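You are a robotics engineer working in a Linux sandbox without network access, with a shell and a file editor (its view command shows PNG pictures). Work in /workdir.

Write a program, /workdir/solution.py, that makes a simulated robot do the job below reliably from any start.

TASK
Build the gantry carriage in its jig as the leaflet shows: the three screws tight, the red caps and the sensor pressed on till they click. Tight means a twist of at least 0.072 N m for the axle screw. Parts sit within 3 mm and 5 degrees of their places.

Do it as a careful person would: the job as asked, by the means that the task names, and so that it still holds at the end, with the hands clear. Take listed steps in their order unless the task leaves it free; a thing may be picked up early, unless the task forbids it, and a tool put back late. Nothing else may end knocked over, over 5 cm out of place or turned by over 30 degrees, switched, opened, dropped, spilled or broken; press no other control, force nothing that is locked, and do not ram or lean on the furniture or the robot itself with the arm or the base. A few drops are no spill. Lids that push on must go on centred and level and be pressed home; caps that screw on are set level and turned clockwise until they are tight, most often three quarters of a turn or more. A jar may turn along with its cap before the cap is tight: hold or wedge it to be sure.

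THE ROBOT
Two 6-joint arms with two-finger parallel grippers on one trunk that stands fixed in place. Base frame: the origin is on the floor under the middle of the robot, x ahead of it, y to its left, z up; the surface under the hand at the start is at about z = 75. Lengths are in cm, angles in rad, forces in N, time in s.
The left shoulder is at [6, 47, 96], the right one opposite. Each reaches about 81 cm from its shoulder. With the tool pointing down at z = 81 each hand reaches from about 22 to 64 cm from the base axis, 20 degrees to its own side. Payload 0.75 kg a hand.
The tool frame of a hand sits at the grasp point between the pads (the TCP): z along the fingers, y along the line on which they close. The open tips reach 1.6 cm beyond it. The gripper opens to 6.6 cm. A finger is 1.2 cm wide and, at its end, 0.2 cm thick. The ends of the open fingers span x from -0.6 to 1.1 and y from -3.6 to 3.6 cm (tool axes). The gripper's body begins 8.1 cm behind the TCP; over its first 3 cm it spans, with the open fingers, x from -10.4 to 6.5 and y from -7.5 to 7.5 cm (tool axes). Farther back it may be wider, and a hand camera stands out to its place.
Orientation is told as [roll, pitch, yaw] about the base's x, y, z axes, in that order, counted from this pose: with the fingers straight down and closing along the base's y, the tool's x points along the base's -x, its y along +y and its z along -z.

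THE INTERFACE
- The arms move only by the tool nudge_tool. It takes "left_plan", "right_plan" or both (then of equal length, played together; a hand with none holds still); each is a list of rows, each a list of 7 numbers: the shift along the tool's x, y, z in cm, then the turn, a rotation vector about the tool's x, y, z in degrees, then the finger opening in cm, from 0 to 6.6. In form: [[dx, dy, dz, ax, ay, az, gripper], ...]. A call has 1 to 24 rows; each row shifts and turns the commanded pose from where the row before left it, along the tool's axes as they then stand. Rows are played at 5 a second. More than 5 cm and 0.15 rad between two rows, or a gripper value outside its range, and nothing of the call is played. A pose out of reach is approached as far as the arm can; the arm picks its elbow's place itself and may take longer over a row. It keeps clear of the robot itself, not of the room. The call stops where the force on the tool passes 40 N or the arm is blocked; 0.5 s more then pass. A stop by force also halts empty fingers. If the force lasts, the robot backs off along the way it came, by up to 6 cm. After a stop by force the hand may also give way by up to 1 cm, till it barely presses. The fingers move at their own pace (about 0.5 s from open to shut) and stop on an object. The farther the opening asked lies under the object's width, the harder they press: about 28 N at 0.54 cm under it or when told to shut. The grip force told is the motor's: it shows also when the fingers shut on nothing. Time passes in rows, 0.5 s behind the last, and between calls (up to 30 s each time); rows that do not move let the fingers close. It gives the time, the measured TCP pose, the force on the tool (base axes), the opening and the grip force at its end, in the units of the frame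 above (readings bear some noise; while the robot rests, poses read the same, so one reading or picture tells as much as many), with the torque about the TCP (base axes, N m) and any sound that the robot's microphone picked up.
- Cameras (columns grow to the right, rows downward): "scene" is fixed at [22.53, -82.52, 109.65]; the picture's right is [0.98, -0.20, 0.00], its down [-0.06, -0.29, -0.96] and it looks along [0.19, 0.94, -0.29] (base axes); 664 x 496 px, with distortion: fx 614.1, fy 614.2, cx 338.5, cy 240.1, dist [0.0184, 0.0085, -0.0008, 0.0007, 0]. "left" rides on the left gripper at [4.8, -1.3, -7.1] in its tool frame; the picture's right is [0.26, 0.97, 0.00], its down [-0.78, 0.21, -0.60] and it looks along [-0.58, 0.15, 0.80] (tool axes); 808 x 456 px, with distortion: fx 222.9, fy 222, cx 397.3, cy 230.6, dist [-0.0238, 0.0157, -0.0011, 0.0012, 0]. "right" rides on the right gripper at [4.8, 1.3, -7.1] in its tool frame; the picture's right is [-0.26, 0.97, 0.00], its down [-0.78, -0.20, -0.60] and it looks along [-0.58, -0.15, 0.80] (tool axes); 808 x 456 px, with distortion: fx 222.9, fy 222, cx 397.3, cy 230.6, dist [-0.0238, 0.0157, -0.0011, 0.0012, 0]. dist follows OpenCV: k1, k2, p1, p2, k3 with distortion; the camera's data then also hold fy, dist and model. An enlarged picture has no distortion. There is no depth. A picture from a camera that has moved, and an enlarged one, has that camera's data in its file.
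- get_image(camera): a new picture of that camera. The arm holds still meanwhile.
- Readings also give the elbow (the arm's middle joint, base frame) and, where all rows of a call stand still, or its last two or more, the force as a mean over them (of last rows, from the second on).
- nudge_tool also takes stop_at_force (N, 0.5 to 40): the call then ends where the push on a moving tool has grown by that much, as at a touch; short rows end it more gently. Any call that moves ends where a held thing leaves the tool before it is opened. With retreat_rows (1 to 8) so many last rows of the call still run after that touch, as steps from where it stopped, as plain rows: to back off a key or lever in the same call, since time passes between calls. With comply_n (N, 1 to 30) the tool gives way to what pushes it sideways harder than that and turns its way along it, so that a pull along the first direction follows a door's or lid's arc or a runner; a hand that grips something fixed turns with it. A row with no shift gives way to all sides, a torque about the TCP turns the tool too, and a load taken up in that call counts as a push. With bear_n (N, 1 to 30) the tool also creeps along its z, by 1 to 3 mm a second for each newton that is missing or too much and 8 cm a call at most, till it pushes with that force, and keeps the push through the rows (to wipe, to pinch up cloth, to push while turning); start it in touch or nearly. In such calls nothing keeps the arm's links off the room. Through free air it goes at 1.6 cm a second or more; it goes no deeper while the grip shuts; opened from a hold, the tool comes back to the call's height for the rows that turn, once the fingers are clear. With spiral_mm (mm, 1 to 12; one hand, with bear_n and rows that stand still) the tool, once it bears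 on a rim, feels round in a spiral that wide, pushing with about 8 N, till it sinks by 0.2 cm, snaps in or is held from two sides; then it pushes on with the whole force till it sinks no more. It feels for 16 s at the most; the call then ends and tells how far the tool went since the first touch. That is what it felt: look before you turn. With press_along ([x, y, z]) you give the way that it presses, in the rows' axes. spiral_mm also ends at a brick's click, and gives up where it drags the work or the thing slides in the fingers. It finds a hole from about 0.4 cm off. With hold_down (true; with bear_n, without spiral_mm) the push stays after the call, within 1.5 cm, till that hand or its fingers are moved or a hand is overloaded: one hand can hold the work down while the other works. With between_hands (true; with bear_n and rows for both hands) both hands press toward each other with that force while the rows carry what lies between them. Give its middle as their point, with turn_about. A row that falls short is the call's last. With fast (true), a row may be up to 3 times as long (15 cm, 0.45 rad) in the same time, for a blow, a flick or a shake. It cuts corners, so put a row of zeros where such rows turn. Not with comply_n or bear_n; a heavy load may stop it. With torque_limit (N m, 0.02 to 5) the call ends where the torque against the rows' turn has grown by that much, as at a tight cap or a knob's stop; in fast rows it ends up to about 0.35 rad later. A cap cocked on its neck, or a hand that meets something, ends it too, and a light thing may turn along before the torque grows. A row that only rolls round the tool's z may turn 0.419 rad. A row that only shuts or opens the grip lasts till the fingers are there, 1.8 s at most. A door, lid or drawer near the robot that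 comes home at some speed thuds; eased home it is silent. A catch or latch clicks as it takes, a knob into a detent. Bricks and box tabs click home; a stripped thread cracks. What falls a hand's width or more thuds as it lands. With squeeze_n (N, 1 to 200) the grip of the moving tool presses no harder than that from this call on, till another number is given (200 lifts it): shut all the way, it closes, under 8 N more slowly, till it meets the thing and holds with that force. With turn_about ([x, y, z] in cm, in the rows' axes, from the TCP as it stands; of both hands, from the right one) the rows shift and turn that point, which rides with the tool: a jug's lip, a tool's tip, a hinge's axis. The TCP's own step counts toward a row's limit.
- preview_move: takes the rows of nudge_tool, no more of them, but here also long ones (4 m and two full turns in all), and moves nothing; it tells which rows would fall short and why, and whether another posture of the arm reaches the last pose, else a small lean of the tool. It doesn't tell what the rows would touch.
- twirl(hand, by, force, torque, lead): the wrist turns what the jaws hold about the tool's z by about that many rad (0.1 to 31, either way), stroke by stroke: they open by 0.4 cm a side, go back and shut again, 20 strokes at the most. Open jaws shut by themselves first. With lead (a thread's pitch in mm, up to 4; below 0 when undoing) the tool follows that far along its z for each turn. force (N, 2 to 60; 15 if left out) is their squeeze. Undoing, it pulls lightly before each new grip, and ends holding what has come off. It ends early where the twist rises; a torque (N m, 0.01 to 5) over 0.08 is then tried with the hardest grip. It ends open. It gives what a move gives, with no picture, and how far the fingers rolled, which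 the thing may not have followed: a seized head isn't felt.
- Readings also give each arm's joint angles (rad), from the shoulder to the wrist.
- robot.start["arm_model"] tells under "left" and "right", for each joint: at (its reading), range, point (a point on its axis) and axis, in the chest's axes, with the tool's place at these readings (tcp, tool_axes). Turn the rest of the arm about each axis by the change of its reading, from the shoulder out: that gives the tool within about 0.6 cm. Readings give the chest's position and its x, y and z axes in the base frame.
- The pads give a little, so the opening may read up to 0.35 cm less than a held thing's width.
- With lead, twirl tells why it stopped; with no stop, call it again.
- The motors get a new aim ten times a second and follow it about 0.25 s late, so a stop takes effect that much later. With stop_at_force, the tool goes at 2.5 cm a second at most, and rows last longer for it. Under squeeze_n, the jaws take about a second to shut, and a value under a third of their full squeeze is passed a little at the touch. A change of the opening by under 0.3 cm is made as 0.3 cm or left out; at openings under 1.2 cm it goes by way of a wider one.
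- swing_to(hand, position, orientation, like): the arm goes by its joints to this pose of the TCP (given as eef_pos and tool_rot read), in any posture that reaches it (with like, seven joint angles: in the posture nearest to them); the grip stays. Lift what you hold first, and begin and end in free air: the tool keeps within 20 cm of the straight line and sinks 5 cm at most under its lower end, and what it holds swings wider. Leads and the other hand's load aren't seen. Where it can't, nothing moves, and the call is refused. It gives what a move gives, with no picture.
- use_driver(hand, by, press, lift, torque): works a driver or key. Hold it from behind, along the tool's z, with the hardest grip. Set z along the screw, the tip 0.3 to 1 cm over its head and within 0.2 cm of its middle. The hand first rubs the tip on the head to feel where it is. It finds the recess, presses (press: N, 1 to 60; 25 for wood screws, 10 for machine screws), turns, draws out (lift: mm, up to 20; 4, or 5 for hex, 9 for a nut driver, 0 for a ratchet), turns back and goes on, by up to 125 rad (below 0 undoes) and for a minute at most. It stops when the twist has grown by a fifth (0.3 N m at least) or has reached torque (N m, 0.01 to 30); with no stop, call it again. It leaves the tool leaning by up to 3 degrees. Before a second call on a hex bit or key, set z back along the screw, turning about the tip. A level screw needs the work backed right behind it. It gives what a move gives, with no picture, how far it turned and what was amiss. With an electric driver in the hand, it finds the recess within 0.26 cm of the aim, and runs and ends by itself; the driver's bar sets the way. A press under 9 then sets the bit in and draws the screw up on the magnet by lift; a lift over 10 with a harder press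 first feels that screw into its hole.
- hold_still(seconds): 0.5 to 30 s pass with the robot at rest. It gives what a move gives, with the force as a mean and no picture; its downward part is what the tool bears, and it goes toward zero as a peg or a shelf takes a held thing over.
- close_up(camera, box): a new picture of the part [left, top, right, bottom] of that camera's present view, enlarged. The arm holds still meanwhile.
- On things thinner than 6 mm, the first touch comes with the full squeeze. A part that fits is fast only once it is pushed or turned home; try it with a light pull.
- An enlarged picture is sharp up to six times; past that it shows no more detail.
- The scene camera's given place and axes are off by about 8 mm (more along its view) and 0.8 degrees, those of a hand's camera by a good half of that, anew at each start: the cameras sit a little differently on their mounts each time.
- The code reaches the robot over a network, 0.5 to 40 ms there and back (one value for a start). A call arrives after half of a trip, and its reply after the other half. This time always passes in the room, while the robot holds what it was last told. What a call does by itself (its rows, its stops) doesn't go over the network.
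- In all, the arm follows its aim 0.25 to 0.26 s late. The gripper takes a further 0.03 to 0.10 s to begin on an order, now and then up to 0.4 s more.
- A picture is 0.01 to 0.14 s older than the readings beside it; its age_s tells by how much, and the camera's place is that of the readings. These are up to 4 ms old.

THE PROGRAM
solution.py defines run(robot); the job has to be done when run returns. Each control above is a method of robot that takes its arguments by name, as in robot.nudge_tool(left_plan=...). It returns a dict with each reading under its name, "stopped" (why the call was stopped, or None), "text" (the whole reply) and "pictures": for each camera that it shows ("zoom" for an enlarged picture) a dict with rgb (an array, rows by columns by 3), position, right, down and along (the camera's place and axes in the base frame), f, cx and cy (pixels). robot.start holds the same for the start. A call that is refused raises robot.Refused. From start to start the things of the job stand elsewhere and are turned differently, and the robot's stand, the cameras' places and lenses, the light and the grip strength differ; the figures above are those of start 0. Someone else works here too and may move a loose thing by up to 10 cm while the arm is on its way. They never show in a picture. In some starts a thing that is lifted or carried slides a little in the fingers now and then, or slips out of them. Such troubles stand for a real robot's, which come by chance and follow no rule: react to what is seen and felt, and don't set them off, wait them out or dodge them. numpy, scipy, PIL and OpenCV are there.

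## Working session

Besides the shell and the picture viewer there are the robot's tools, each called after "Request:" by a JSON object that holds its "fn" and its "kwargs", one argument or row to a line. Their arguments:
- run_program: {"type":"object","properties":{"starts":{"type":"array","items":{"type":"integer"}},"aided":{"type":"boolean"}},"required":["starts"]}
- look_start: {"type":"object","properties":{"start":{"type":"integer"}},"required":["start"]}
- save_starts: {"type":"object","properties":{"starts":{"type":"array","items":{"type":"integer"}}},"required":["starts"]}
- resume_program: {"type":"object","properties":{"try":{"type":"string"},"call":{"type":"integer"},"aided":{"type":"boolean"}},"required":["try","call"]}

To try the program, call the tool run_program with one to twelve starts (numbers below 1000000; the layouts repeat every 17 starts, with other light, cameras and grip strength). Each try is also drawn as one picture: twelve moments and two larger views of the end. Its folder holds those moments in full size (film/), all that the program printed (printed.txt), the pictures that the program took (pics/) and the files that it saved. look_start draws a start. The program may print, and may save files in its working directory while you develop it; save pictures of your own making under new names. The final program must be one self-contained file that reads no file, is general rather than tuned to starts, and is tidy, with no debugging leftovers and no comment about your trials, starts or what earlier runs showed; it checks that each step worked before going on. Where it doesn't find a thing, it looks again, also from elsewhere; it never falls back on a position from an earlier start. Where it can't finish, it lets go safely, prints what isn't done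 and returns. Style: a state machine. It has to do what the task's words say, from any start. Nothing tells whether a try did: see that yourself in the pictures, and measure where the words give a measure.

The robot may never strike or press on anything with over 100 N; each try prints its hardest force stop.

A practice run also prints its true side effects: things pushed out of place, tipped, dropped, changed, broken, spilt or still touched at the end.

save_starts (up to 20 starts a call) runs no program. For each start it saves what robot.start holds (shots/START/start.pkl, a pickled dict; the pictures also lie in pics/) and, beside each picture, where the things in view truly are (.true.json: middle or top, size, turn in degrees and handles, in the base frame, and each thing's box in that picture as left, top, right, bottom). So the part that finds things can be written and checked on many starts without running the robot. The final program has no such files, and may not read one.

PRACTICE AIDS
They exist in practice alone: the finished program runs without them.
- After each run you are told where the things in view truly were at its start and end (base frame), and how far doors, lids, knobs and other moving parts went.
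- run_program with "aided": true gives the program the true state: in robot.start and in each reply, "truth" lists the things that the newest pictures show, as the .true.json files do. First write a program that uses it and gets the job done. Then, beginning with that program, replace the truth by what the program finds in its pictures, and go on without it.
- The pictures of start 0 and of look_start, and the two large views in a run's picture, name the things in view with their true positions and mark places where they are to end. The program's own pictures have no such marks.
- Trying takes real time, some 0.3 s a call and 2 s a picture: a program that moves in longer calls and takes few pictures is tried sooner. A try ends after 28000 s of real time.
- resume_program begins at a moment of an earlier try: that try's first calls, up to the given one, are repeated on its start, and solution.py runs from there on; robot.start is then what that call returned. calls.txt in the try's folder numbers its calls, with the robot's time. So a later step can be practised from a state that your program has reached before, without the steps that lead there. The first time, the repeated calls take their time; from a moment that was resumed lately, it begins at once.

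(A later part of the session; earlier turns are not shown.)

```bash
cd /workdir/dev/src; cat 65_room.py 70_plan.py
```

```text
# ------------------------------------------------------------------------------------------- room

def cloud(points, beside, below):
    """Points with the room that each needs sideways and underneath."""
    return np.c_[points, np.full((len(points), 2), (beside, below))]


def lattice(*spans):
    return np.array(list(itertools.product(*(np.linspace(a, b, 2 + int((b - a) / 2.6)) for a, b in spans))))


def gripper_cloud(hand, opening):
    """The surface of a hand's fingers, body and camera in its tool frame."""
    layers = []
    for depth in (0, 0.3, 0.7, 1.2, 1.8, 2.5, 3.3, 4.2, 5.2, 6.3, 7.5, 8.7):
        corners = finger_section(depth, opening)
        corners[1::2, 1] += np.interp(depth, (1.5, 3.5), (0, 0.5))
        finger = np.vstack([corners, (corners[:2] + corners[2:]) / 2])
        layers.append(cloud(np.vstack([finger, finger * [1, -1, 1]]), min(0.12 + 0.1 * depth, 0.7),
                            min(0.15 * depth - 0.05, 0.7)))
    camera = apply(hand.nominal_mount, lattice((-2.8, 2.8), (-2.1, 2.1), (-2.4, 0)))
    body = np.vstack([lattice((-3.5, 3), (-7.5, 7.5), (-10.6, -8.1)), lattice((-10.4, 6.5), (-2.5, 2.5), (-10.6, -8.1))])
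    return np.vstack(layers + [cloud(camera, 0.6, 0.8), cloud(body, 0.7, 0.9), cloud(np.outer((-15, -20), UP), 5, 5)])


class Relief:
    """The room between the things: for every height, the distance to the nearest thing that stands higher."""
    CORNER, CELL = np.array([-4.0, -62.0]), 0.25
    FAR_SIDE = 34  # beyond this the other arm is parked

    def __init__(self, bench, without=None):
        self.level = bench.level
        x, y = np.meshgrid(np.arange(self.CORNER[0], Carving.CORNER[0]), np.arange(-61.5, 62), indexing='ij')
        robot = np.where((abs(abs(y) - 47) < 12) & (x < 14), 22.0, 10.5)
        heights = np.kron(np.vstack([robot, bench.carving.heights(bench.things())]), np.ones((4, 4)))
        solids = [apply(pose, solid) for shape, pose in bench.things(without) for solid in shape.solids]
        known = np.zeros_like(heights)
        for solid in sorted(solids, key=lambda solid: solid[:, 2].max()):
            corners = 16 * ((solid[:, :2] - self.CORNER) / self.CELL - 0.5)
            cv2.fillConvexPoly(known, cv2.convexHull(corners[:, ::-1].round().astype(np.int32)),
                               round(solid[:, 2].max() - self.level, 1), cv2.LINE_8, 4)
        heights = np.maximum(heights, known)
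        self.heights = np.unique(heights)
        self.distances = np.array([np.zeros(heights.shape, np.float32)] + [
            cv2.distanceTransform((heights <= height).astype(np.uint8), cv2.DIST_L2, 5) for height in self.heights])

    def distance(self, points):
        i, j = (np.clip((points[..., k] - self.CORNER[k]) / self.CELL, 0, self.distances.shape[k + 1] - 1).astype(int)
                for k in (0, 1))
        return self.CELL * self.distances[np.searchsorted(self.heights, points[..., 2] - self.level), i, j]

    def room(self, hand, postures, surface, slack=0.0):
        """How much farther the hand and its forearm could go sideways in each posture; below 0 they may touch."""
        _, _, elbow, wrist, _, _, tool = hand.arm.frames(postures)
        forearm = np.stack([(1 - k) * origin(wrist) + k * origin(elbow) for k in (0.2, 0.4, 0.6)], -2)
        points = np.concatenate([apply(tool, surface[:, :3]), forearm], -2)
        beside, below = np.vstack([surface[:, 3:], np.full((3, 2), 5.0)]).T[:, None] + np.reshape(slack, (-1, 1))
        points[..., 2] -= below
        return (np.minimum(self.distance(points), self.FAR_SIDE + hand.side * points[..., 1]) - beside).min(-1)

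    def route(self, hand, target, surface):
        """A short and low way to a posture that keeps clear of everything, and the stride to take it with."""
        ends = np.array([hand.posture, target])
        least = min(0, *self.room(hand, ends, surface)) - 0.13

        def corners(postures):
            return apply(hand.arm.pose(postures), np.array([TIP, [-10, 0, -8]]))

        def free(starts, stops, count):
            path = np.linspace(starts, stops, count + 2)[1:-1].reshape(-1, 6)
            from_ends = norm(corners(path)[:, None] - corners(ends), axis=3).max(2).min(1)
            room = self.room(hand, path, surface, np.clip(0.3 * from_ends - 0.5, 0, slack))
            return (room.reshape(count, -1) >= least).all(0)

        sideways = np.vstack([np.zeros(3), circle(7, 0, corners=8), circle(16, 0, corners=8)])
        offsets = (sideways + np.outer((0, 2.5, 5, 9, 14, 20, 26), UP)[:, None]).reshape(-1, 3)
        for slack, stride in ((1.6, 3.5), (0.5, 1.2)):
            exits = [np.clip(hand.arm.solve(shift(offsets) @ hand.arm.pose(end)), hand.arm.LOWEST, hand.arm.HIGHEST)
                     for end in ends]
            exits = [near[np.isfinite(near).all(1)] for near in exits]
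            first, second = (near[free(end, near, 16)] for end, near in zip(ends, exits))
            ways = np.stack(np.broadcast_arrays(ends[0], first[:, None], second, ends[1]), 2).reshape(-1, 4, 6)
            ways = ways[norm(np.diff(corners(ways)[:, :, 0], axis=1), axis=2).sum(1).argsort()]
            for batch in np.split(ways, range(20, len(ways), 200)):
                for count in (1, 4, 12):
                    batch = batch[free(batch[:, 1], batch[:, 2], count)]
                for way in batch:
                    if free(way[1], way[2], 80):
                        return way[1:], stride
        raise Trouble(f'the {hand.name} hand has no free way')


# --------------------------------------------------------------------------------------- planning

GAP = 0.9  # how much wider than a part the fingers open
HOVER = 3.0
RELAY_COST = 6.0


@dataclass
class Move:
    """One carrying of a part: by which hand and grasp, from which pose to which."""
    hand: Hand
    part: Part
    grasp: Grasp
    source: np.ndarray
    target: np.ndarray
    final: bool
    cost: float


def grasp_costs(hand, relief, kind, pose, rise, precise=False):
    """What speaks against holding a part at this pose, for each of its symmetries and grasps."""
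    tools = pose @ kind.symmetries[:, None] @ np.array([grasp.pose for grasp in kind.grasps])
    costs = np.full(tools.shape[:2], np.inf)
    widths = np.array([grasp.width for grasp in kind.grasps])
    for width in np.unique(widths):
        chosen = (widths == width) & (abs(tools[..., 2, 1]) < 0.52) & (tools[..., 2, 2] < -0.57)
        tool = tools[chosen]
        postures = hand.arm.solve(tool)
        cost = np.maximum(hand.arm.strain(postures), hand.arm.strain(hand.arm.solve(lifted(tool, rise))))
        cost += 0.4 * (angle_between(tool[:, :3, 2], -UP) / deg(30)) ** 2 + 30 * tool[:, 2, 1] ** 2
        cost += np.clip(norm((origin(tool) - hand.arm.shoulder)[:, :2], axis=1) / 15 - 3.3, 0, None) ** 2
        sight = apply(tool, TIP) - origin(tool @ hand.nominal_mount)
        cost += (0.8 if precise else 0.2) * (angle_between(sight, -UP) / deg(30)) ** 2
        reached = np.isfinite(cost)
        if reached.any():
            room = relief.room(hand, postures[reached], gripper_cloud(hand, width + GAP))
            cost[reached] += np.where(room < 0, np.inf, 3 * np.clip(1 - room / 1.1, 0, 1) ** 2)
        costs[chosen] = np.where(reached, cost, np.inf)
    return costs + [grasp.cost for grasp in kind.grasps]


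def pressing_grasp(hands, relief, kind, seat):
    """The hand, the opening and the tool's pose in the part's frame with which to press a part into its seat."""
    opening = {CAP: 0.0, SENSOR: 1.7}.get(kind, 1.25)
    grasps = [grasp for lean in LEANS
              for grasp in pinches(2 * kind.middle, opening - GAP, 0, [lean], offsets=[-0.35 * np.sign(lean)])]
    costs = np.array([grasp_costs(hand, relief, replace(kind, grasps=grasps), lifted(seat, 0.2), HOVER) for hand in hands])
    costs += np.abs(LEANS) / 8
    if not np.isfinite(costs.min()):
        raise Trouble(f'no hand has room to press the {kind.name}')
    h, symmetry, g = np.unravel_index(costs.argmin(), costs.shape)
    return hands[h], opening, kind.symmetries[symmetry] @ grasps[g].pose


def free_places(relief, kind, count=10):
    """Places on the bench, well apart, where there is room to set a part down."""
    places = lattice((26, 56), (-36, 36), (relief.level + 0.2,) * 2)[::2]
    merit = np.minimum(relief.distance(places) - kind.radius, 5) - 0.02 * abs(places[:, 1])
    merit[relief.distance(places) < kind.radius + 1.5] = -np.inf
    for _ in range(count):
        if np.isfinite(merit.max()):
            place = places[merit.argmax()]
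            merit[norm(places - place, axis=1) < 7] = -np.inf
            yield place - 0.2 * UP


def plan_move(hands, relief, part, seat, lead_in, relays):
    """The first move of the cheapest way to bring a part to its seat, if allowed by way of other places."""
    kind = part.kind

    def costs_at(pose, rise=HOVER, precise=False):
        return np.array([grasp_costs(hand, relief, kind, pose, rise, precise) for hand in hands])

    poses, costs, rest = [seat], [costs_at(seat, lead_in + 1.5, True)], np.zeros(1)
    if relays:
        for place, tip in itertools.product(free_places(relief, kind), kind.rests):
            for yaw in np.arange(0, 360, 30) if tip else np.arange(0, 360 / kind.folds, 20):
                poses.append(kind.lying(place, deg(yaw), tip))
                costs.append(costs_at(poses[-1]))
        rest = np.r_[0, np.full(len(poses) - 1, np.inf)]
    least = np.array(costs).min(2)
    for _ in range(2 * relays):
        onward = (least + rest[:, None, None]).min(0)
        rest[1:] = RELAY_COST + (least[1:] + onward).min((1, 2))
    picking = costs_at(lifted(part.pose, relief.level - apply(part.pose, kind.shape.points)[:, 2].min()))
    for failed in part.failed_grasps:
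        tools = part.pose @ kind.symmetries[:, None] @ np.array([grasp.pose for grasp in kind.grasps])
        picking += 2.5 * np.exp(-3 * ((tools - failed)[..., :3, :3] ** 2).sum((2, 3)))
    totals = picking.min(1) + least + rest[:, None, None]
    node, h, g = np.unravel_index(totals.argmin(), totals.shape)
    return Move(hands[h], part, kind.grasps[g], part.pose @ kind.symmetries[picking[h, :, g].argmin()],
                poses[node] @ kind.symmetries[costs[node][h, :, g].argmin()], node == 0, totals.min())
```

```bash
cd /workdir/dev/src; cat 20_shapes.py 60_bench.py 80_survey.py
```

```text
# ----------------------------------------------------------------------------------------- shapes

# Colour step from the outside to the inside of an edge; 'any' takes a step of whatever colour.
EDGE_COLOURS = dict(purple=(0, -0.9, 0.9), warm=(0.7, 0, -0.7), red=(0.8, -0.8, 0), blue=(0, -0.8, 0.8),
                    light=(0.35, 0.35, 0.35), dark=(-0.35, -0.35, -0.35), any=(0, 0, 0))


def circle(radius, z, centre=(0, 0), corners=32):
    a = np.arange(corners) * 2 * np.pi / corners
    return np.c_[centre[0] + radius * np.cos(a), centre[1] + radius * np.sin(a), np.full(corners, z)]


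def oblong(length, width, z, radius=0.0, centre=(0, 0)):
    arc = np.linspace(0, np.pi / 2, 5 if radius else 1)
    corners = [np.c_[sx * (length / 2 - radius) + radius * np.cos(arc + k * np.pi / 2),
                     sy * (width / 2 - radius) + radius * np.sin(arc + k * np.pi / 2)]
               for k, (sx, sy) in enumerate(((1, 1), (-1, 1), (-1, -1), (1, -1)))]
    return np.c_[np.vstack(corners) + centre, np.full(4 * len(arc), z)]


def lathe(profile, centre=(0, 0), corners=32):
    return np.vstack([circle(radius, z, centre, corners) for radius, z in profile])


def slab(length, width, bottom, top, radius=0.0, bevel=0.0, centre=(0, 0)):
    levels = ((bevel, bottom), (0, bottom + bevel), (0, top - bevel), (bevel, top))
    return np.unique(np.vstack([oblong(length - 2 * inset, width - 2 * inset, z, max(radius - inset, 0), centre)
                                for inset, z in levels]), axis=0)


class Shape:
    """Convex solids and flat outlines on them, each with the colour step that shows at its edges.

    A bore is a prism along z, given by its corners, that can be seen through. The solids of a plain shape do not
    stand out against each other. Blur tells how far an edge may show beside its place.
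    """

    def __init__(self, solids, outlines=(), bore=None, plain=False, blur=0.01):
        self.bore, self.plain, self.blur = bore, plain, blur
        self.solids = [points for points, _ in solids]
        self.points = np.vstack(self.solids)
        self.planes, edges = [], []
        for points, colour in solids:
            hull = ConvexHull(points)
            self.planes.append(np.unique(hull.equations.round(5), axis=0))
            normals = hull.equations[:, :3]
            for face, k in itertools.product(range(len(normals) if colour else 0), range(3)):
                other = hull.neighbors[face, k]
                if other > face and normals[face] @ normals[other] < 0.99999:
                    ends = points[np.delete(hull.simplices[face], k)]
                    edges.append([*ends, normals[face], normals[other], normals[face] + normals[other],
                                  EDGE_COLOURS[colour]])
        for points, colour in outlines:
            following = np.roll(points, -1, 0)
            normal = np.cross(points, following).sum(0)
            normal /= norm(normal)
            edges += [[a, b, normal, np.zeros(3), np.cross(b - a, normal), EDGE_COLOURS[colour]]
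                      for a, b in zip(points, following)]
        edges = np.array(edges, float).reshape(-1, 6, 3).transpose(1, 0, 2)
        self.start, self.end, self.face, self.other_face, self.outward, self.colour = edges

    def hides(self, eye, points, margin=-0.015):
        """Which of the points lie behind one of the solids, grown by the margin."""
        hidden = np.zeros(len(points), bool)
        for planes in self.planes:
            slope = (points - eye) @ planes[:, :3].T
            crossing = (margin - planes[:, :3] @ eye - planes[:, 3]) / np.where(abs(slope) < 1e-9, 1e-9, slope)
            enter, leave = np.where(slope < 0, crossing, 0).max(1), np.where(slope >= 0, crossing, 9).min(1)
            hidden |= (enter < leave) & (enter < 1 - 0.12 / norm(points - eye, axis=1))
        if self.bore is not None:
            mouth = points + (eye - points) * ((self.bore[0, 2] - points[:, 2]) / (eye[2] - points[:, 2]))[:, None]
            sides = ConvexHull(self.bore[:, :2]).equations
            hidden &= (np.stack([mouth, points])[..., :2] @ sides[:, :2].T + sides[:, 2]).max((0, 2)) > 0.002
        return hidden

    def visible_edges(self, eye, gap):
        """Edge points an angle apart as seen from the eye, with their direction, outward side and colour."""
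        sight = eye - (self.start + self.end) / 2
        distance = norm(sight, axis=1)
        grazing = 0.12 * distance * ~self.other_face.any(1)
        shown = np.flatnonzero(((self.face * sight).sum(1) > grazing) != ((self.other_face * sight).sum(1) > 0))
        along = self.end - self.start
        lengths = (norm(np.cross(along, sight), axis=1) / distance ** 2)[shown]
        marks = np.arange(gap / 2, lengths.sum(), gap)
        k = np.searchsorted(np.cumsum(lengths), marks)
        edge = shown[k]
        points = self.end[edge] - ((np.cumsum(lengths)[k] - marks) / lengths[k])[:, None] * along[edge]
        keep = ~self.hides(eye, points)
        if self.plain:
            keep &= ~(self.other_face[edge].any(1) & self.hides(eye, 2 * (points + 0.1 * self.outward[edge]) - eye))
        return points[keep], along[edge][keep], self.outward[edge][keep], self.colour[edge][keep]


def tube(shape, bore, corners=32, outlines=()):
    """A hollow part as it shows against any background, with both rims of its bore, which tell its tilt."""
    rims = [circle(bore, z, corners=corners) for z in (0.08, shape.points[:, 2].max() - 0.08)]
    return Shape([(solid, 'any') for solid in shape.solids], [(rim, 'any') for rim in rims] + list(outlines), rims[1])


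# The jig's frame lies on the bench under its middle, with x towards the pair of posts.
POSTS = ((3.6, 4.2), (3.6, -4.2), (-3.6, 0.0))
BASE_TOP, POST_TOP = 1.35, 4.5
PINS, STUD = ((-2.0, 3.8), (-2.0, -3.8)), (3.8, 0.0)
PLATE_TOP, PIN_FOOT, PIN_TOP, STUD_TOP = 0.6, 0.8, 3.1, 1.3

JIG = Shape([(slab(14.4, 16.4, 0, 0.57, 0.6, 0.04), 'dark'), (slab(11, 13, 0.57, BASE_TOP, 0.75, 0.05), None)]
            + [(slab(*size, 0.57, 1.2, 0, 0.1, (sx * x, sy * y)), 'warm')
               for size, x, y in (((0.8, 2.0), 5.93, 4.7), ((2.0, 0.8), 3.7, 6.93)) for sx in (1, -1) for sy in (1, -1)]
            + [(lathe([(0.5, BASE_TOP), (0.5, POST_TOP - 0.1), (0.4, POST_TOP)], post), 'any') for post in POSTS],
            [(oblong(11, 13, BASE_TOP, 0.75), 'purple'), (oblong(1.1, 4.4, BASE_TOP + 0.01, 0, (0.6, 0)), 'light')])

ROUND_SPACER_SHAPE = Shape([(lathe([(0.74, 0), (0.8, 0.06), (0.8, 0.94), (0.74, 1)]), None)],
                           [(circle(0.8, 0.945), 'light'), (circle(0.52, 0.92), 'dark')])
HEX_SPACER_SHAPE = Shape([(lathe([(0.92, 0), (0.98, 0.05), (0.98, 0.95), (0.92, 1)], corners=6), None)],
                         [(circle(0.98, 0.955, corners=6), 'warm'), (circle(0.52, 0.92, corners=6), 'dark')])
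BEARING = [(circle(1.15, 1.1), 'dark'), (circle(0.73, 1.1), 'light')]
WHEEL_SHAPE = Shape([(lathe([(1.61, 0), (1.95, 0.3), (1.95, 0.8), (1.61, 1.1)]), 'light')], BEARING)
PLATE_SHAPE = Shape([(slab(10.4, 12.4, 0, PLATE_TOP, 0.7, 0.04), None),
               (slab(2.4, 3.6, 0.5, 2.6, 0.25, 0.1, (0.2, 0)), 'dark'), (slab(0.7, 1.3, 0.55, STUD_TOP, 0, 0.08, STUD), 'warm')]
              + [(lathe(profile, pin), 'any') for pin in PINS for profile in (
                  [(0.4, PIN_FOOT), (0.4, PIN_TOP - 0.12), (0.28, PIN_TOP)], [(0.6, PLATE_TOP), (0.6, PIN_FOOT)])],
              [(oblong(10.3, 12.3, PLATE_TOP, 0.65), 'light')] + [(circle(0.35, PLATE_TOP, post), 'any') for post in POSTS])
SHANK, HEAD = [(0.18, 0), (0.25, 0.1), (0.25, 1.2)], [(0.455, 1.2), (0.455, 1.41), (0.435, 1.53), (0.365, 1.6)]
SCREW_SHAPE = Shape([(lathe(profile, corners=16), 'any') for profile in (SHANK, HEAD)],
                    [(circle(radius, 1.6, corners=16), 'any') for radius in (0.275, 0.365)])
SCREW_RINGS = lathe(SHANK + HEAD + [(0.275, 1.601), (0.01, 1.601)], corners=16).reshape(-1, 16, 3)
SCREW_FACETS = np.stack([SCREW_RINGS[:-1], np.roll(SCREW_RINGS[:-1], -1, 1), np.roll(SCREW_RINGS[1:], -1, 1),
                         SCREW_RINGS[1:]], 2).reshape(-1, 4, 3)
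IDLER_SHAPE = Shape([(lathe([(1.2, 0), (1.2, 0.1), (1.05, 0.2)]), 'blue'), (lathe([(1.05, 0.2), (1.05, 1.2)]), None),
               (lathe([(1.05, 1.2), (1.2, 1.3), (1.2, 1.4)]), 'blue')], [(circle(0.5, 1.4), 'dark')])
CAP_SHAPE = Shape([(lathe([(0.67, 0), (0.7, 0.03), (0.7, 0.98), (0.58, 1.1)]), 'red')])
SENSOR_SHAPE = Shape([(slab(1.56, 2.76, 0, 0.98, 0, 0.05), 'dark')]
                     + [(slab(1.56, 0.87, 0.93, 2.16, 0, 0.05, (0, y)), 'dark') for y in (0.945, -0.945)],
                     [(circle(0.14, 2.17, (0, y), 12), 'red') for y in (0.945, -0.945)], plain=True, blur=0.06)

# The stand with its two drivers and the screw bar are not needed, but they are in the way.
STAND_SHAPE = Shape([(solid, None) for solid in (
    slab(6.9, 19, 0, 7), slab(3.7, 3.9, 12, 22.4, centre=(-0.3, 4.25)), slab(6.6, 0.9, 12, 13, centre=(-0.3, 4.25)),
    lathe([(1.3, 10), (1.3, 12)], (-0.1, 4.2), 12), lathe([(1.4, 10), (1.4, 19.3)], (0, -4), 12))])
BAR_SHAPE = Shape([(slab(3.2, 12.5, 0, 1.7), None), (slab(2, 15.6, 0, 0.3), None)])
JIG_FITTINGS = ((STAND_SHAPE, shift([12.0, -25.0, 0])), (BAR_SHAPE, shift([3.0, -20.5, 0])))

TIP = np.array([0.38, 0.0, 1.65])  # middle between the ends of the fingers, in the tool frame
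TIP_HALF_WIDTH = 0.49


def finger_section(depth, opening):
    """Corners of one finger's cross-section, so far behind its end."""
    taper = min(depth, 7.5)
    xs = (TIP[0] - TIP_HALF_WIDTH - 0.36 * taper, TIP[0] + TIP_HALF_WIDTH + 0.2 * taper)
    ys = (opening / 2 + 0.097 * taper, opening / 2 + min(0.16 + 0.447 * depth, 3.0))
    return np.array([(x, y, TIP[2] - depth) for x in xs for y in ys])


def fingers(opening, length=9.5):
    finger = np.vstack([finger_section(min(depth, length), opening) for depth in (0, 6.4, 9.5)])
    return Shape([(finger, 'dark'), (finger * [1, -1, 1], 'dark')])


# ------------------------------------------------------------------------------------------ bench

class Carving:
    """Finds what else stands on the bench. A cell is free if the mat shows through it, or two unlike backgrounds do."""
    CORNER, COUNT = np.array([18.0, -62.0]), (66, 124, 23)
    MAT, PALE, WOOD, OTHER = 1, 2, 4, 8

    def __init__(self, level):
        self.cells = np.moveaxis(np.indices(self.COUNT), 0, -1) + np.r_[self.CORNER + 0.5, level + 0.3]
        self.shown = np.zeros(self.COUNT, np.uint8)
        self.views = np.zeros(self.COUNT, int)

    def add(self, picture, known):
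        """Notes what shows through each cell, leaving out the mask of the known things."""
        red, blue = np.moveaxis(picture.tint, 2, 0)
        telling = ~known & ~picture.silhouette(picture.screens(), 20)
        bright = telling & (picture.rgb[..., 1] > 95)
        state = (self.OTHER * telling).astype(np.uint8)
        for code, mask, size in ((self.PALE, bright & (np.hypot(red, blue) < 0.15), 5),
                                 (self.WOOD, bright & (abs(red - 0.25) < 0.17) & (abs(blue + 0.45) < 0.2), 5),
                                 (self.MAT, picture.strangeness < 1, 3)):
            state[cv2.erode(mask.astype(np.uint8), np.ones((size, size))) > 0] = code
        undecided = self.shown & self.MAT == 0
        pixels = picture.pixels(self.cells[undecided])
        ahead = apply(invert(picture.camera), self.cells[undecided])[:, 2] > 3
        columns, rows = np.clip(pixels.round(), 0, picture.size - 1).astype(int).T
        seen = state[rows, columns] * (picture.contains(pixels) & ahead)
        self.shown[undecided] |= seen
        self.views[undecided] += seen > 0

    def heights(self, things):
        """How high it may be on each square of the bench, apart from the places of these known things."""
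        explained = np.zeros(self.COUNT[:2], bool)
        for shape, pose in things:
            planes = ConvexHull(apply(pose, shape.points)[:, :2]).equations
            explained |= (self.cells[:, :, 0, :2] @ planes[:, :2].T + planes[:, 2]).max(2) < 1.3
        bare = self.shown[:, :, 0] & self.MAT > 0
        outline = cv2.convexHull(np.argwhere(bare)[:, ::-1].astype(np.int32))
        on_mat = cv2.erode(cv2.fillConvexPoly(np.zeros(bare.shape, np.uint8), outline, 1), np.ones((3, 3)))
        standing = np.maximum.accumulate(on_mat > 0, 0) & ~bare & ~explained & (self.views[:, :, 0] >= 2)
        unlike = self.shown & (self.PALE | self.WOOD) == self.PALE | self.WOOD
        solid = (self.shown & self.MAT == 0) & ~unlike & (self.views >= 2)
        heights = np.full(bare.shape, 2.0)
        for layer in range(2, self.COUNT[2]):
            heights[solid[:, :, layer] & (layer - heights < np.where(heights > 5, 7, 2))] = layer + 1
        standing = ndimage.binary_opening(standing, np.ones((2, 2)))
        rows = np.indices(bare.shape)[0]
        behind_front = rows - np.maximum.accumulate(rows * ~standing, 0)
        wooden = ndimage.binary_dilation(standing & (self.shown[:, :, 0] & self.WOOD > 0), iterations=2)
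        return standing * np.where(wooden, heights, np.minimum(heights, 1.5 + 1.5 * behind_front))  # the leaflet leans back


class Bench:
    """What is known of the bench: the jig and its fittings, the parts and the room that other things take up."""

    def __init__(self, jig):
        self.jig, self.level = jig, origin(jig)[2]
        self.fittings = {shape: jig @ place for shape, place in JIG_FITTINGS}
        self.parts = []
        self.carving = Carving(self.level)
        self.jig_slide = np.eye(4)  # how the last scan saw the jig displaced

    def loose(self, kind=None):
        return [part for part in self.parts if not part.fitted and kind in (None, part.kind)]

    def things(self, without=None, jig_slide=np.eye(4)):
        return [(JIG, jig_slide @ self.jig), *self.fittings.items()] + [
            (part.kind.shape, jig_slide @ part.pose if part.fitted else part.pose)
            for part in self.parts if part is not without]

    def screens(self, picture, without=None):
        """The things that may hide the edges of another."""
        return picture.screens() + [(shape, pose, 0.03) for shape, pose in self.things() if shape is not without]

    @staticmethod
    def in_plain_view(eye, point):
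        return norm(eye - point) < 46 and angle_between(eye - point, UP) < deg(52)

    def follow(self, picture):
        """Puts the known things where this picture shows them, and forgets those that are gone."""
        eye = origin(picture.camera)
        self.jig_slide = shift(picture.slide_onto(JIG, self.jig, 1.0)[0])
        for shape, place in JIG_FITTINGS:
            if shape in self.fittings:
                slide, inside, _ = picture.slide_onto(shape, self.jig @ place, 1.2)
                self.fittings[shape] = shift(slide) @ self.jig @ place
                if inside > 0.6:
                    del self.fittings[shape]
        covered = picture.own_fingers | picture.silhouette([(JIG, self.jig_slide @ self.jig), *self.fittings.items()])
        for part in self.loose():
            rim = picture.pixels(part.middle + circle(0.7 * part.kind.radius + 0.3, 0, corners=12))
            if (self.in_plain_view(eye, part.middle) and picture.contains(rim).all()
                    and not picture.sample(covered, rim[None]).any()):
                slide, inside, around = picture.slide_onto(part.kind.shape, part.pose, 1.2)
                if inside > 0.96:
                    self.parts.remove(part)
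                elif around > 0.45:
                    part.pose = shift(slide) @ part.pose

    def scan(self, hand):
        """Takes a picture with an empty hand, follows the known things and identifies the new ones."""
        picture = hand.look()
        self.follow(picture)
        known = picture.silhouette(self.things(jig_slide=self.jig_slide), 2)
        for outline, colour in picture.blobs(self.level + 0.5, known):
            centre, size, angle = cv2.minAreaRect(outline[:, :2].astype(np.float32))
            place = np.r_[centre, self.level]
            taken = any(norm((part.middle - place)[:2]) < part.kind.radius + 0.2 for part in self.loose())
            kinds = [kind for kind in KINDS if colour in (kind.colour, 'grey') and min(size) > kind.radius - 1
                     and 0.5 * kind.radius < max(size) < 2.6 * kind.radius + 2]
            if kinds and not taken and self.in_plain_view(origin(picture.camera), place):
                self.identify(hand, kinds, place, deg(angle))
        self.carving.add(picture, picture.silhouette(self.things(jig_slide=self.jig_slide), 4))

    def identify(self, hand, kinds, place, yaw):
        """Tries these kinds of part on an enlarged picture of a place. One that fits must lie free on the mat."""
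        picture = hand.zoom(place + lathe([(max(kind.radius for kind in kinds) + 1, z) for z in (0, 2)]))
        unknown = ~picture.silhouette(self.things(jig_slide=self.jig_slide) + picture.screens())
        for kind in kinds:
            guesses = kind.guesses(place, yaw)
            if picture.colour_name(unknown & picture.silhouette([(kind.shape, guess) for guess in guesses])) != kind.colour:
                continue
            match = self.locate(picture, kind, guesses, 1.0)
            found = Part(kind, match.pose)
            around = picture.slide_onto(kind.shape, match.pose, 0)[2]
            print('    identify %s %.2f %.2f' % (kind.name, match.score, around), found.middle)  # DEV
            if match.score > kind.least_score and around > 0.35:
                self.parts = [part for part in self.parts if part.fitted or norm(part.middle - found.middle) > 0.9]
                self.parts.append(found)
                return

    def locate(self, picture, kind, guesses, doubt, part=None):
        """The best match of a part that lies on the bench, within so many cm of one of the guesses."""
        others = [(shape, pose, 0.1) for shape, pose in self.things(part, self.jig_slide)
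                  if not (kind is SCREW and shape is SCREW_SHAPE)]
        if kind is SCREW:
            return self.locate_screw(picture, guesses, others)
        if kind is SENSOR:
            slides = [picture.slide_onto(kind.shape, guess, doubt, glossy=True) for guess in guesses]
            best = np.argmax([around - 2 * inside for _, inside, around in slides])
            pivot = shift(apply(guesses[best], kind.middle))
            guesses = shift(slides[best][0]) @ pivot @ turn(2, deg([0, -7, 7])) @ invert(pivot) @ guesses[best]
            doubt = 0.15
        pivot = shift(apply(guesses[0], kind.middle))
        pixels = picture.focal[0] / norm(origin(pivot) - origin(picture.camera))
        sigma = spread((0.1, 0.1, 0.1 if kind.folds == ROUND else 15), (doubt, doubt, 0.15))
        screens = picture.screens() + [other for other in others if other[0] in self.fittings]
        return picture.best_match(kind.shape, guesses, sigma, screens=screens, pivot=pivot,
                                  reach=int(np.clip(0.1 * kind.radius * pixels, 4, 20)), slide=int(doubt * pixels))

    @staticmethod
    def locate_screw(picture, guesses, others):
        """Finds a screw by its shading. From close by, its edges then tell how far away it is."""
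        match = picture.match_screw(guesses, picture.screens() + others)
        sight = apply(match.pose, SCREW.middle) - origin(picture.camera)
        if norm(sight) < 18:
            exact = picture.best_match(SCREW_SHAPE, shift(np.outer((0, -0.03, 0.03), sight)) @ match.pose,
                                       spread((0.1, 0.1, 5), (0.4, 0.4, 0.25)), screens=picture.screens(0.08),
                                       pivot=shift(apply(match.pose, SCREW.middle)), reach=8)
            print('    edges %.2f' % exact.score, 10 * (origin(exact.pose) - origin(match.pose)))  # DEV
            if exact.score > 0.6:
                return Match(exact.pose, max(match.score, exact.score))
        return match


# ----------------------------------------------------------------------------------------- survey

SURVEY_HEIGHT = BENCH_TOP + 26
WORK_MIDDLE = np.array([42.0, 0.0, BENCH_TOP])
# A view is given by the swing of the lean away from the arm's line, that lean and the hand's spin, in degrees.
JIG_VIEWS = ((0, 20, 0), (30, 25, -70), (-30, 25, 70), (0, 35, 150))
BENCH_VIEWS = (((34, 38), (0, 0, 0)), ((58, 38), (0, 20, 0)), ((40, 26), (0, 10, 60)), ((30, 10), (0, 15, 0)),
               ((46, 6), (0, 20, 0)), ((58, 8), (0, 30, 0)), ((56, 22), (0, 30, -60)), ((68, 20), (0, 25, 90)),
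               ((66, 36), (0, 12, 90)), ((64, -2), (0, 32, 90)), ((40, 24), (0, 0, 90)), ((26, 30), (0, 0, 90)))


def overlooking(hand, point, height, view):
    """A posture at this height of the tool, with the point in the camera's free view."""
    swing, lean, spin = deg(view)
    attitude = pointing(heading(point - hand.arm.shoulder) + hand.side * swing, lean) @ turn(2, hand.side * spin)
    sight, eye = apply(attitude, [-0.12, 0, 1]), origin(attitude @ hand.mount())
    return hand.arm.solve(moved_to(attitude, point - eye - sight * (point[2] - height - eye[2]) / sight[2]))


def parked(hand):
    return hand.arm.solve(shift([29, 45 * hand.side, SURVEY_HEIGHT + 2]) @ pointing(0))


def glide(hand, posture):
    """Goes to a posture above everything on the bench and comes to rest; tells whether it is in reach."""
    if not np.isfinite(hand.arm.strain(posture)):
        return False
    hand.follow([posture])
    hand.rest()
    return True


def sight_fingers(hand, calibration):
    hand.set_fingers(4.0)
    picture = hand.zoom(apply(hand.pose, fingers(4.0, 2.5).points))
    match = picture.best_match(fingers(hand.opening), picture.tool @ shift(np.outer((-0.8, -0.4, 0, 0.4, 0.8), UP)),
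                               spread(0.7, 0.4), slide=70, reach=20)
    if match.score > 0.85:
        calibration.add(picture, match, of_jig=False)


def calibrate(hands):
    """Calibrates both hands and returns the jig's pose."""
    calibration = Calibration(hands)
    for hand in hands:
        hand.anchor(max(SURVEY_HEIGHT + 1 - origin(hand.pose)[2], 0))
        glide(hand, parked(hand))
    for hand in hands:
        for place, view in BENCH_VIEWS:
            sight_fingers(hand, calibration)
            if calibration.count(hand, of_jig=False):
                break
            glide(hand, overlooking(hand, np.r_[place[0], place[1] * hand.side, BENCH_TOP], SURVEY_HEIGHT, view))
        hand.grip = 0.0
        for attempt, view in enumerate(2 * JIG_VIEWS):
            middle = WORK_MIDDLE + [0, 4 * attempt * hand.side, 0] if calibration.jig is None else origin(calibration.jig)
            if glide(hand, overlooking(hand, middle, SURVEY_HEIGHT, view)):
                picture = hand.look() if calibration.jig is None else hand.zoom(middle + lathe([(13, 0), (13, 4)]))
                if match := spot_jig(picture, BENCH_TOP):
                    calibration.add(picture, match)
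            if calibration.count(hand, of_jig=True) >= len(JIG_VIEWS):
                break
        glide(hand, parked(hand))
        if calibration.count(hand, of_jig=True) < 2 or not calibration.count(hand, of_jig=False):
            raise Trouble(f'the {hand.name} hand could not be calibrated on the jig')
    calibration.solve()
    return calibration


def survey(hands, bench, offset=(0, 0)):
    for hand in hands:
        hand.grip = 0.0
        for place, view in BENCH_VIEWS:
            point = np.r_[np.add(place, offset) * (1, hand.side), bench.level]
            if glide(hand, overlooking(hand, point, SURVEY_HEIGHT, view)):
                bench.scan(hand)
        glide(hand, parked(hand))
```

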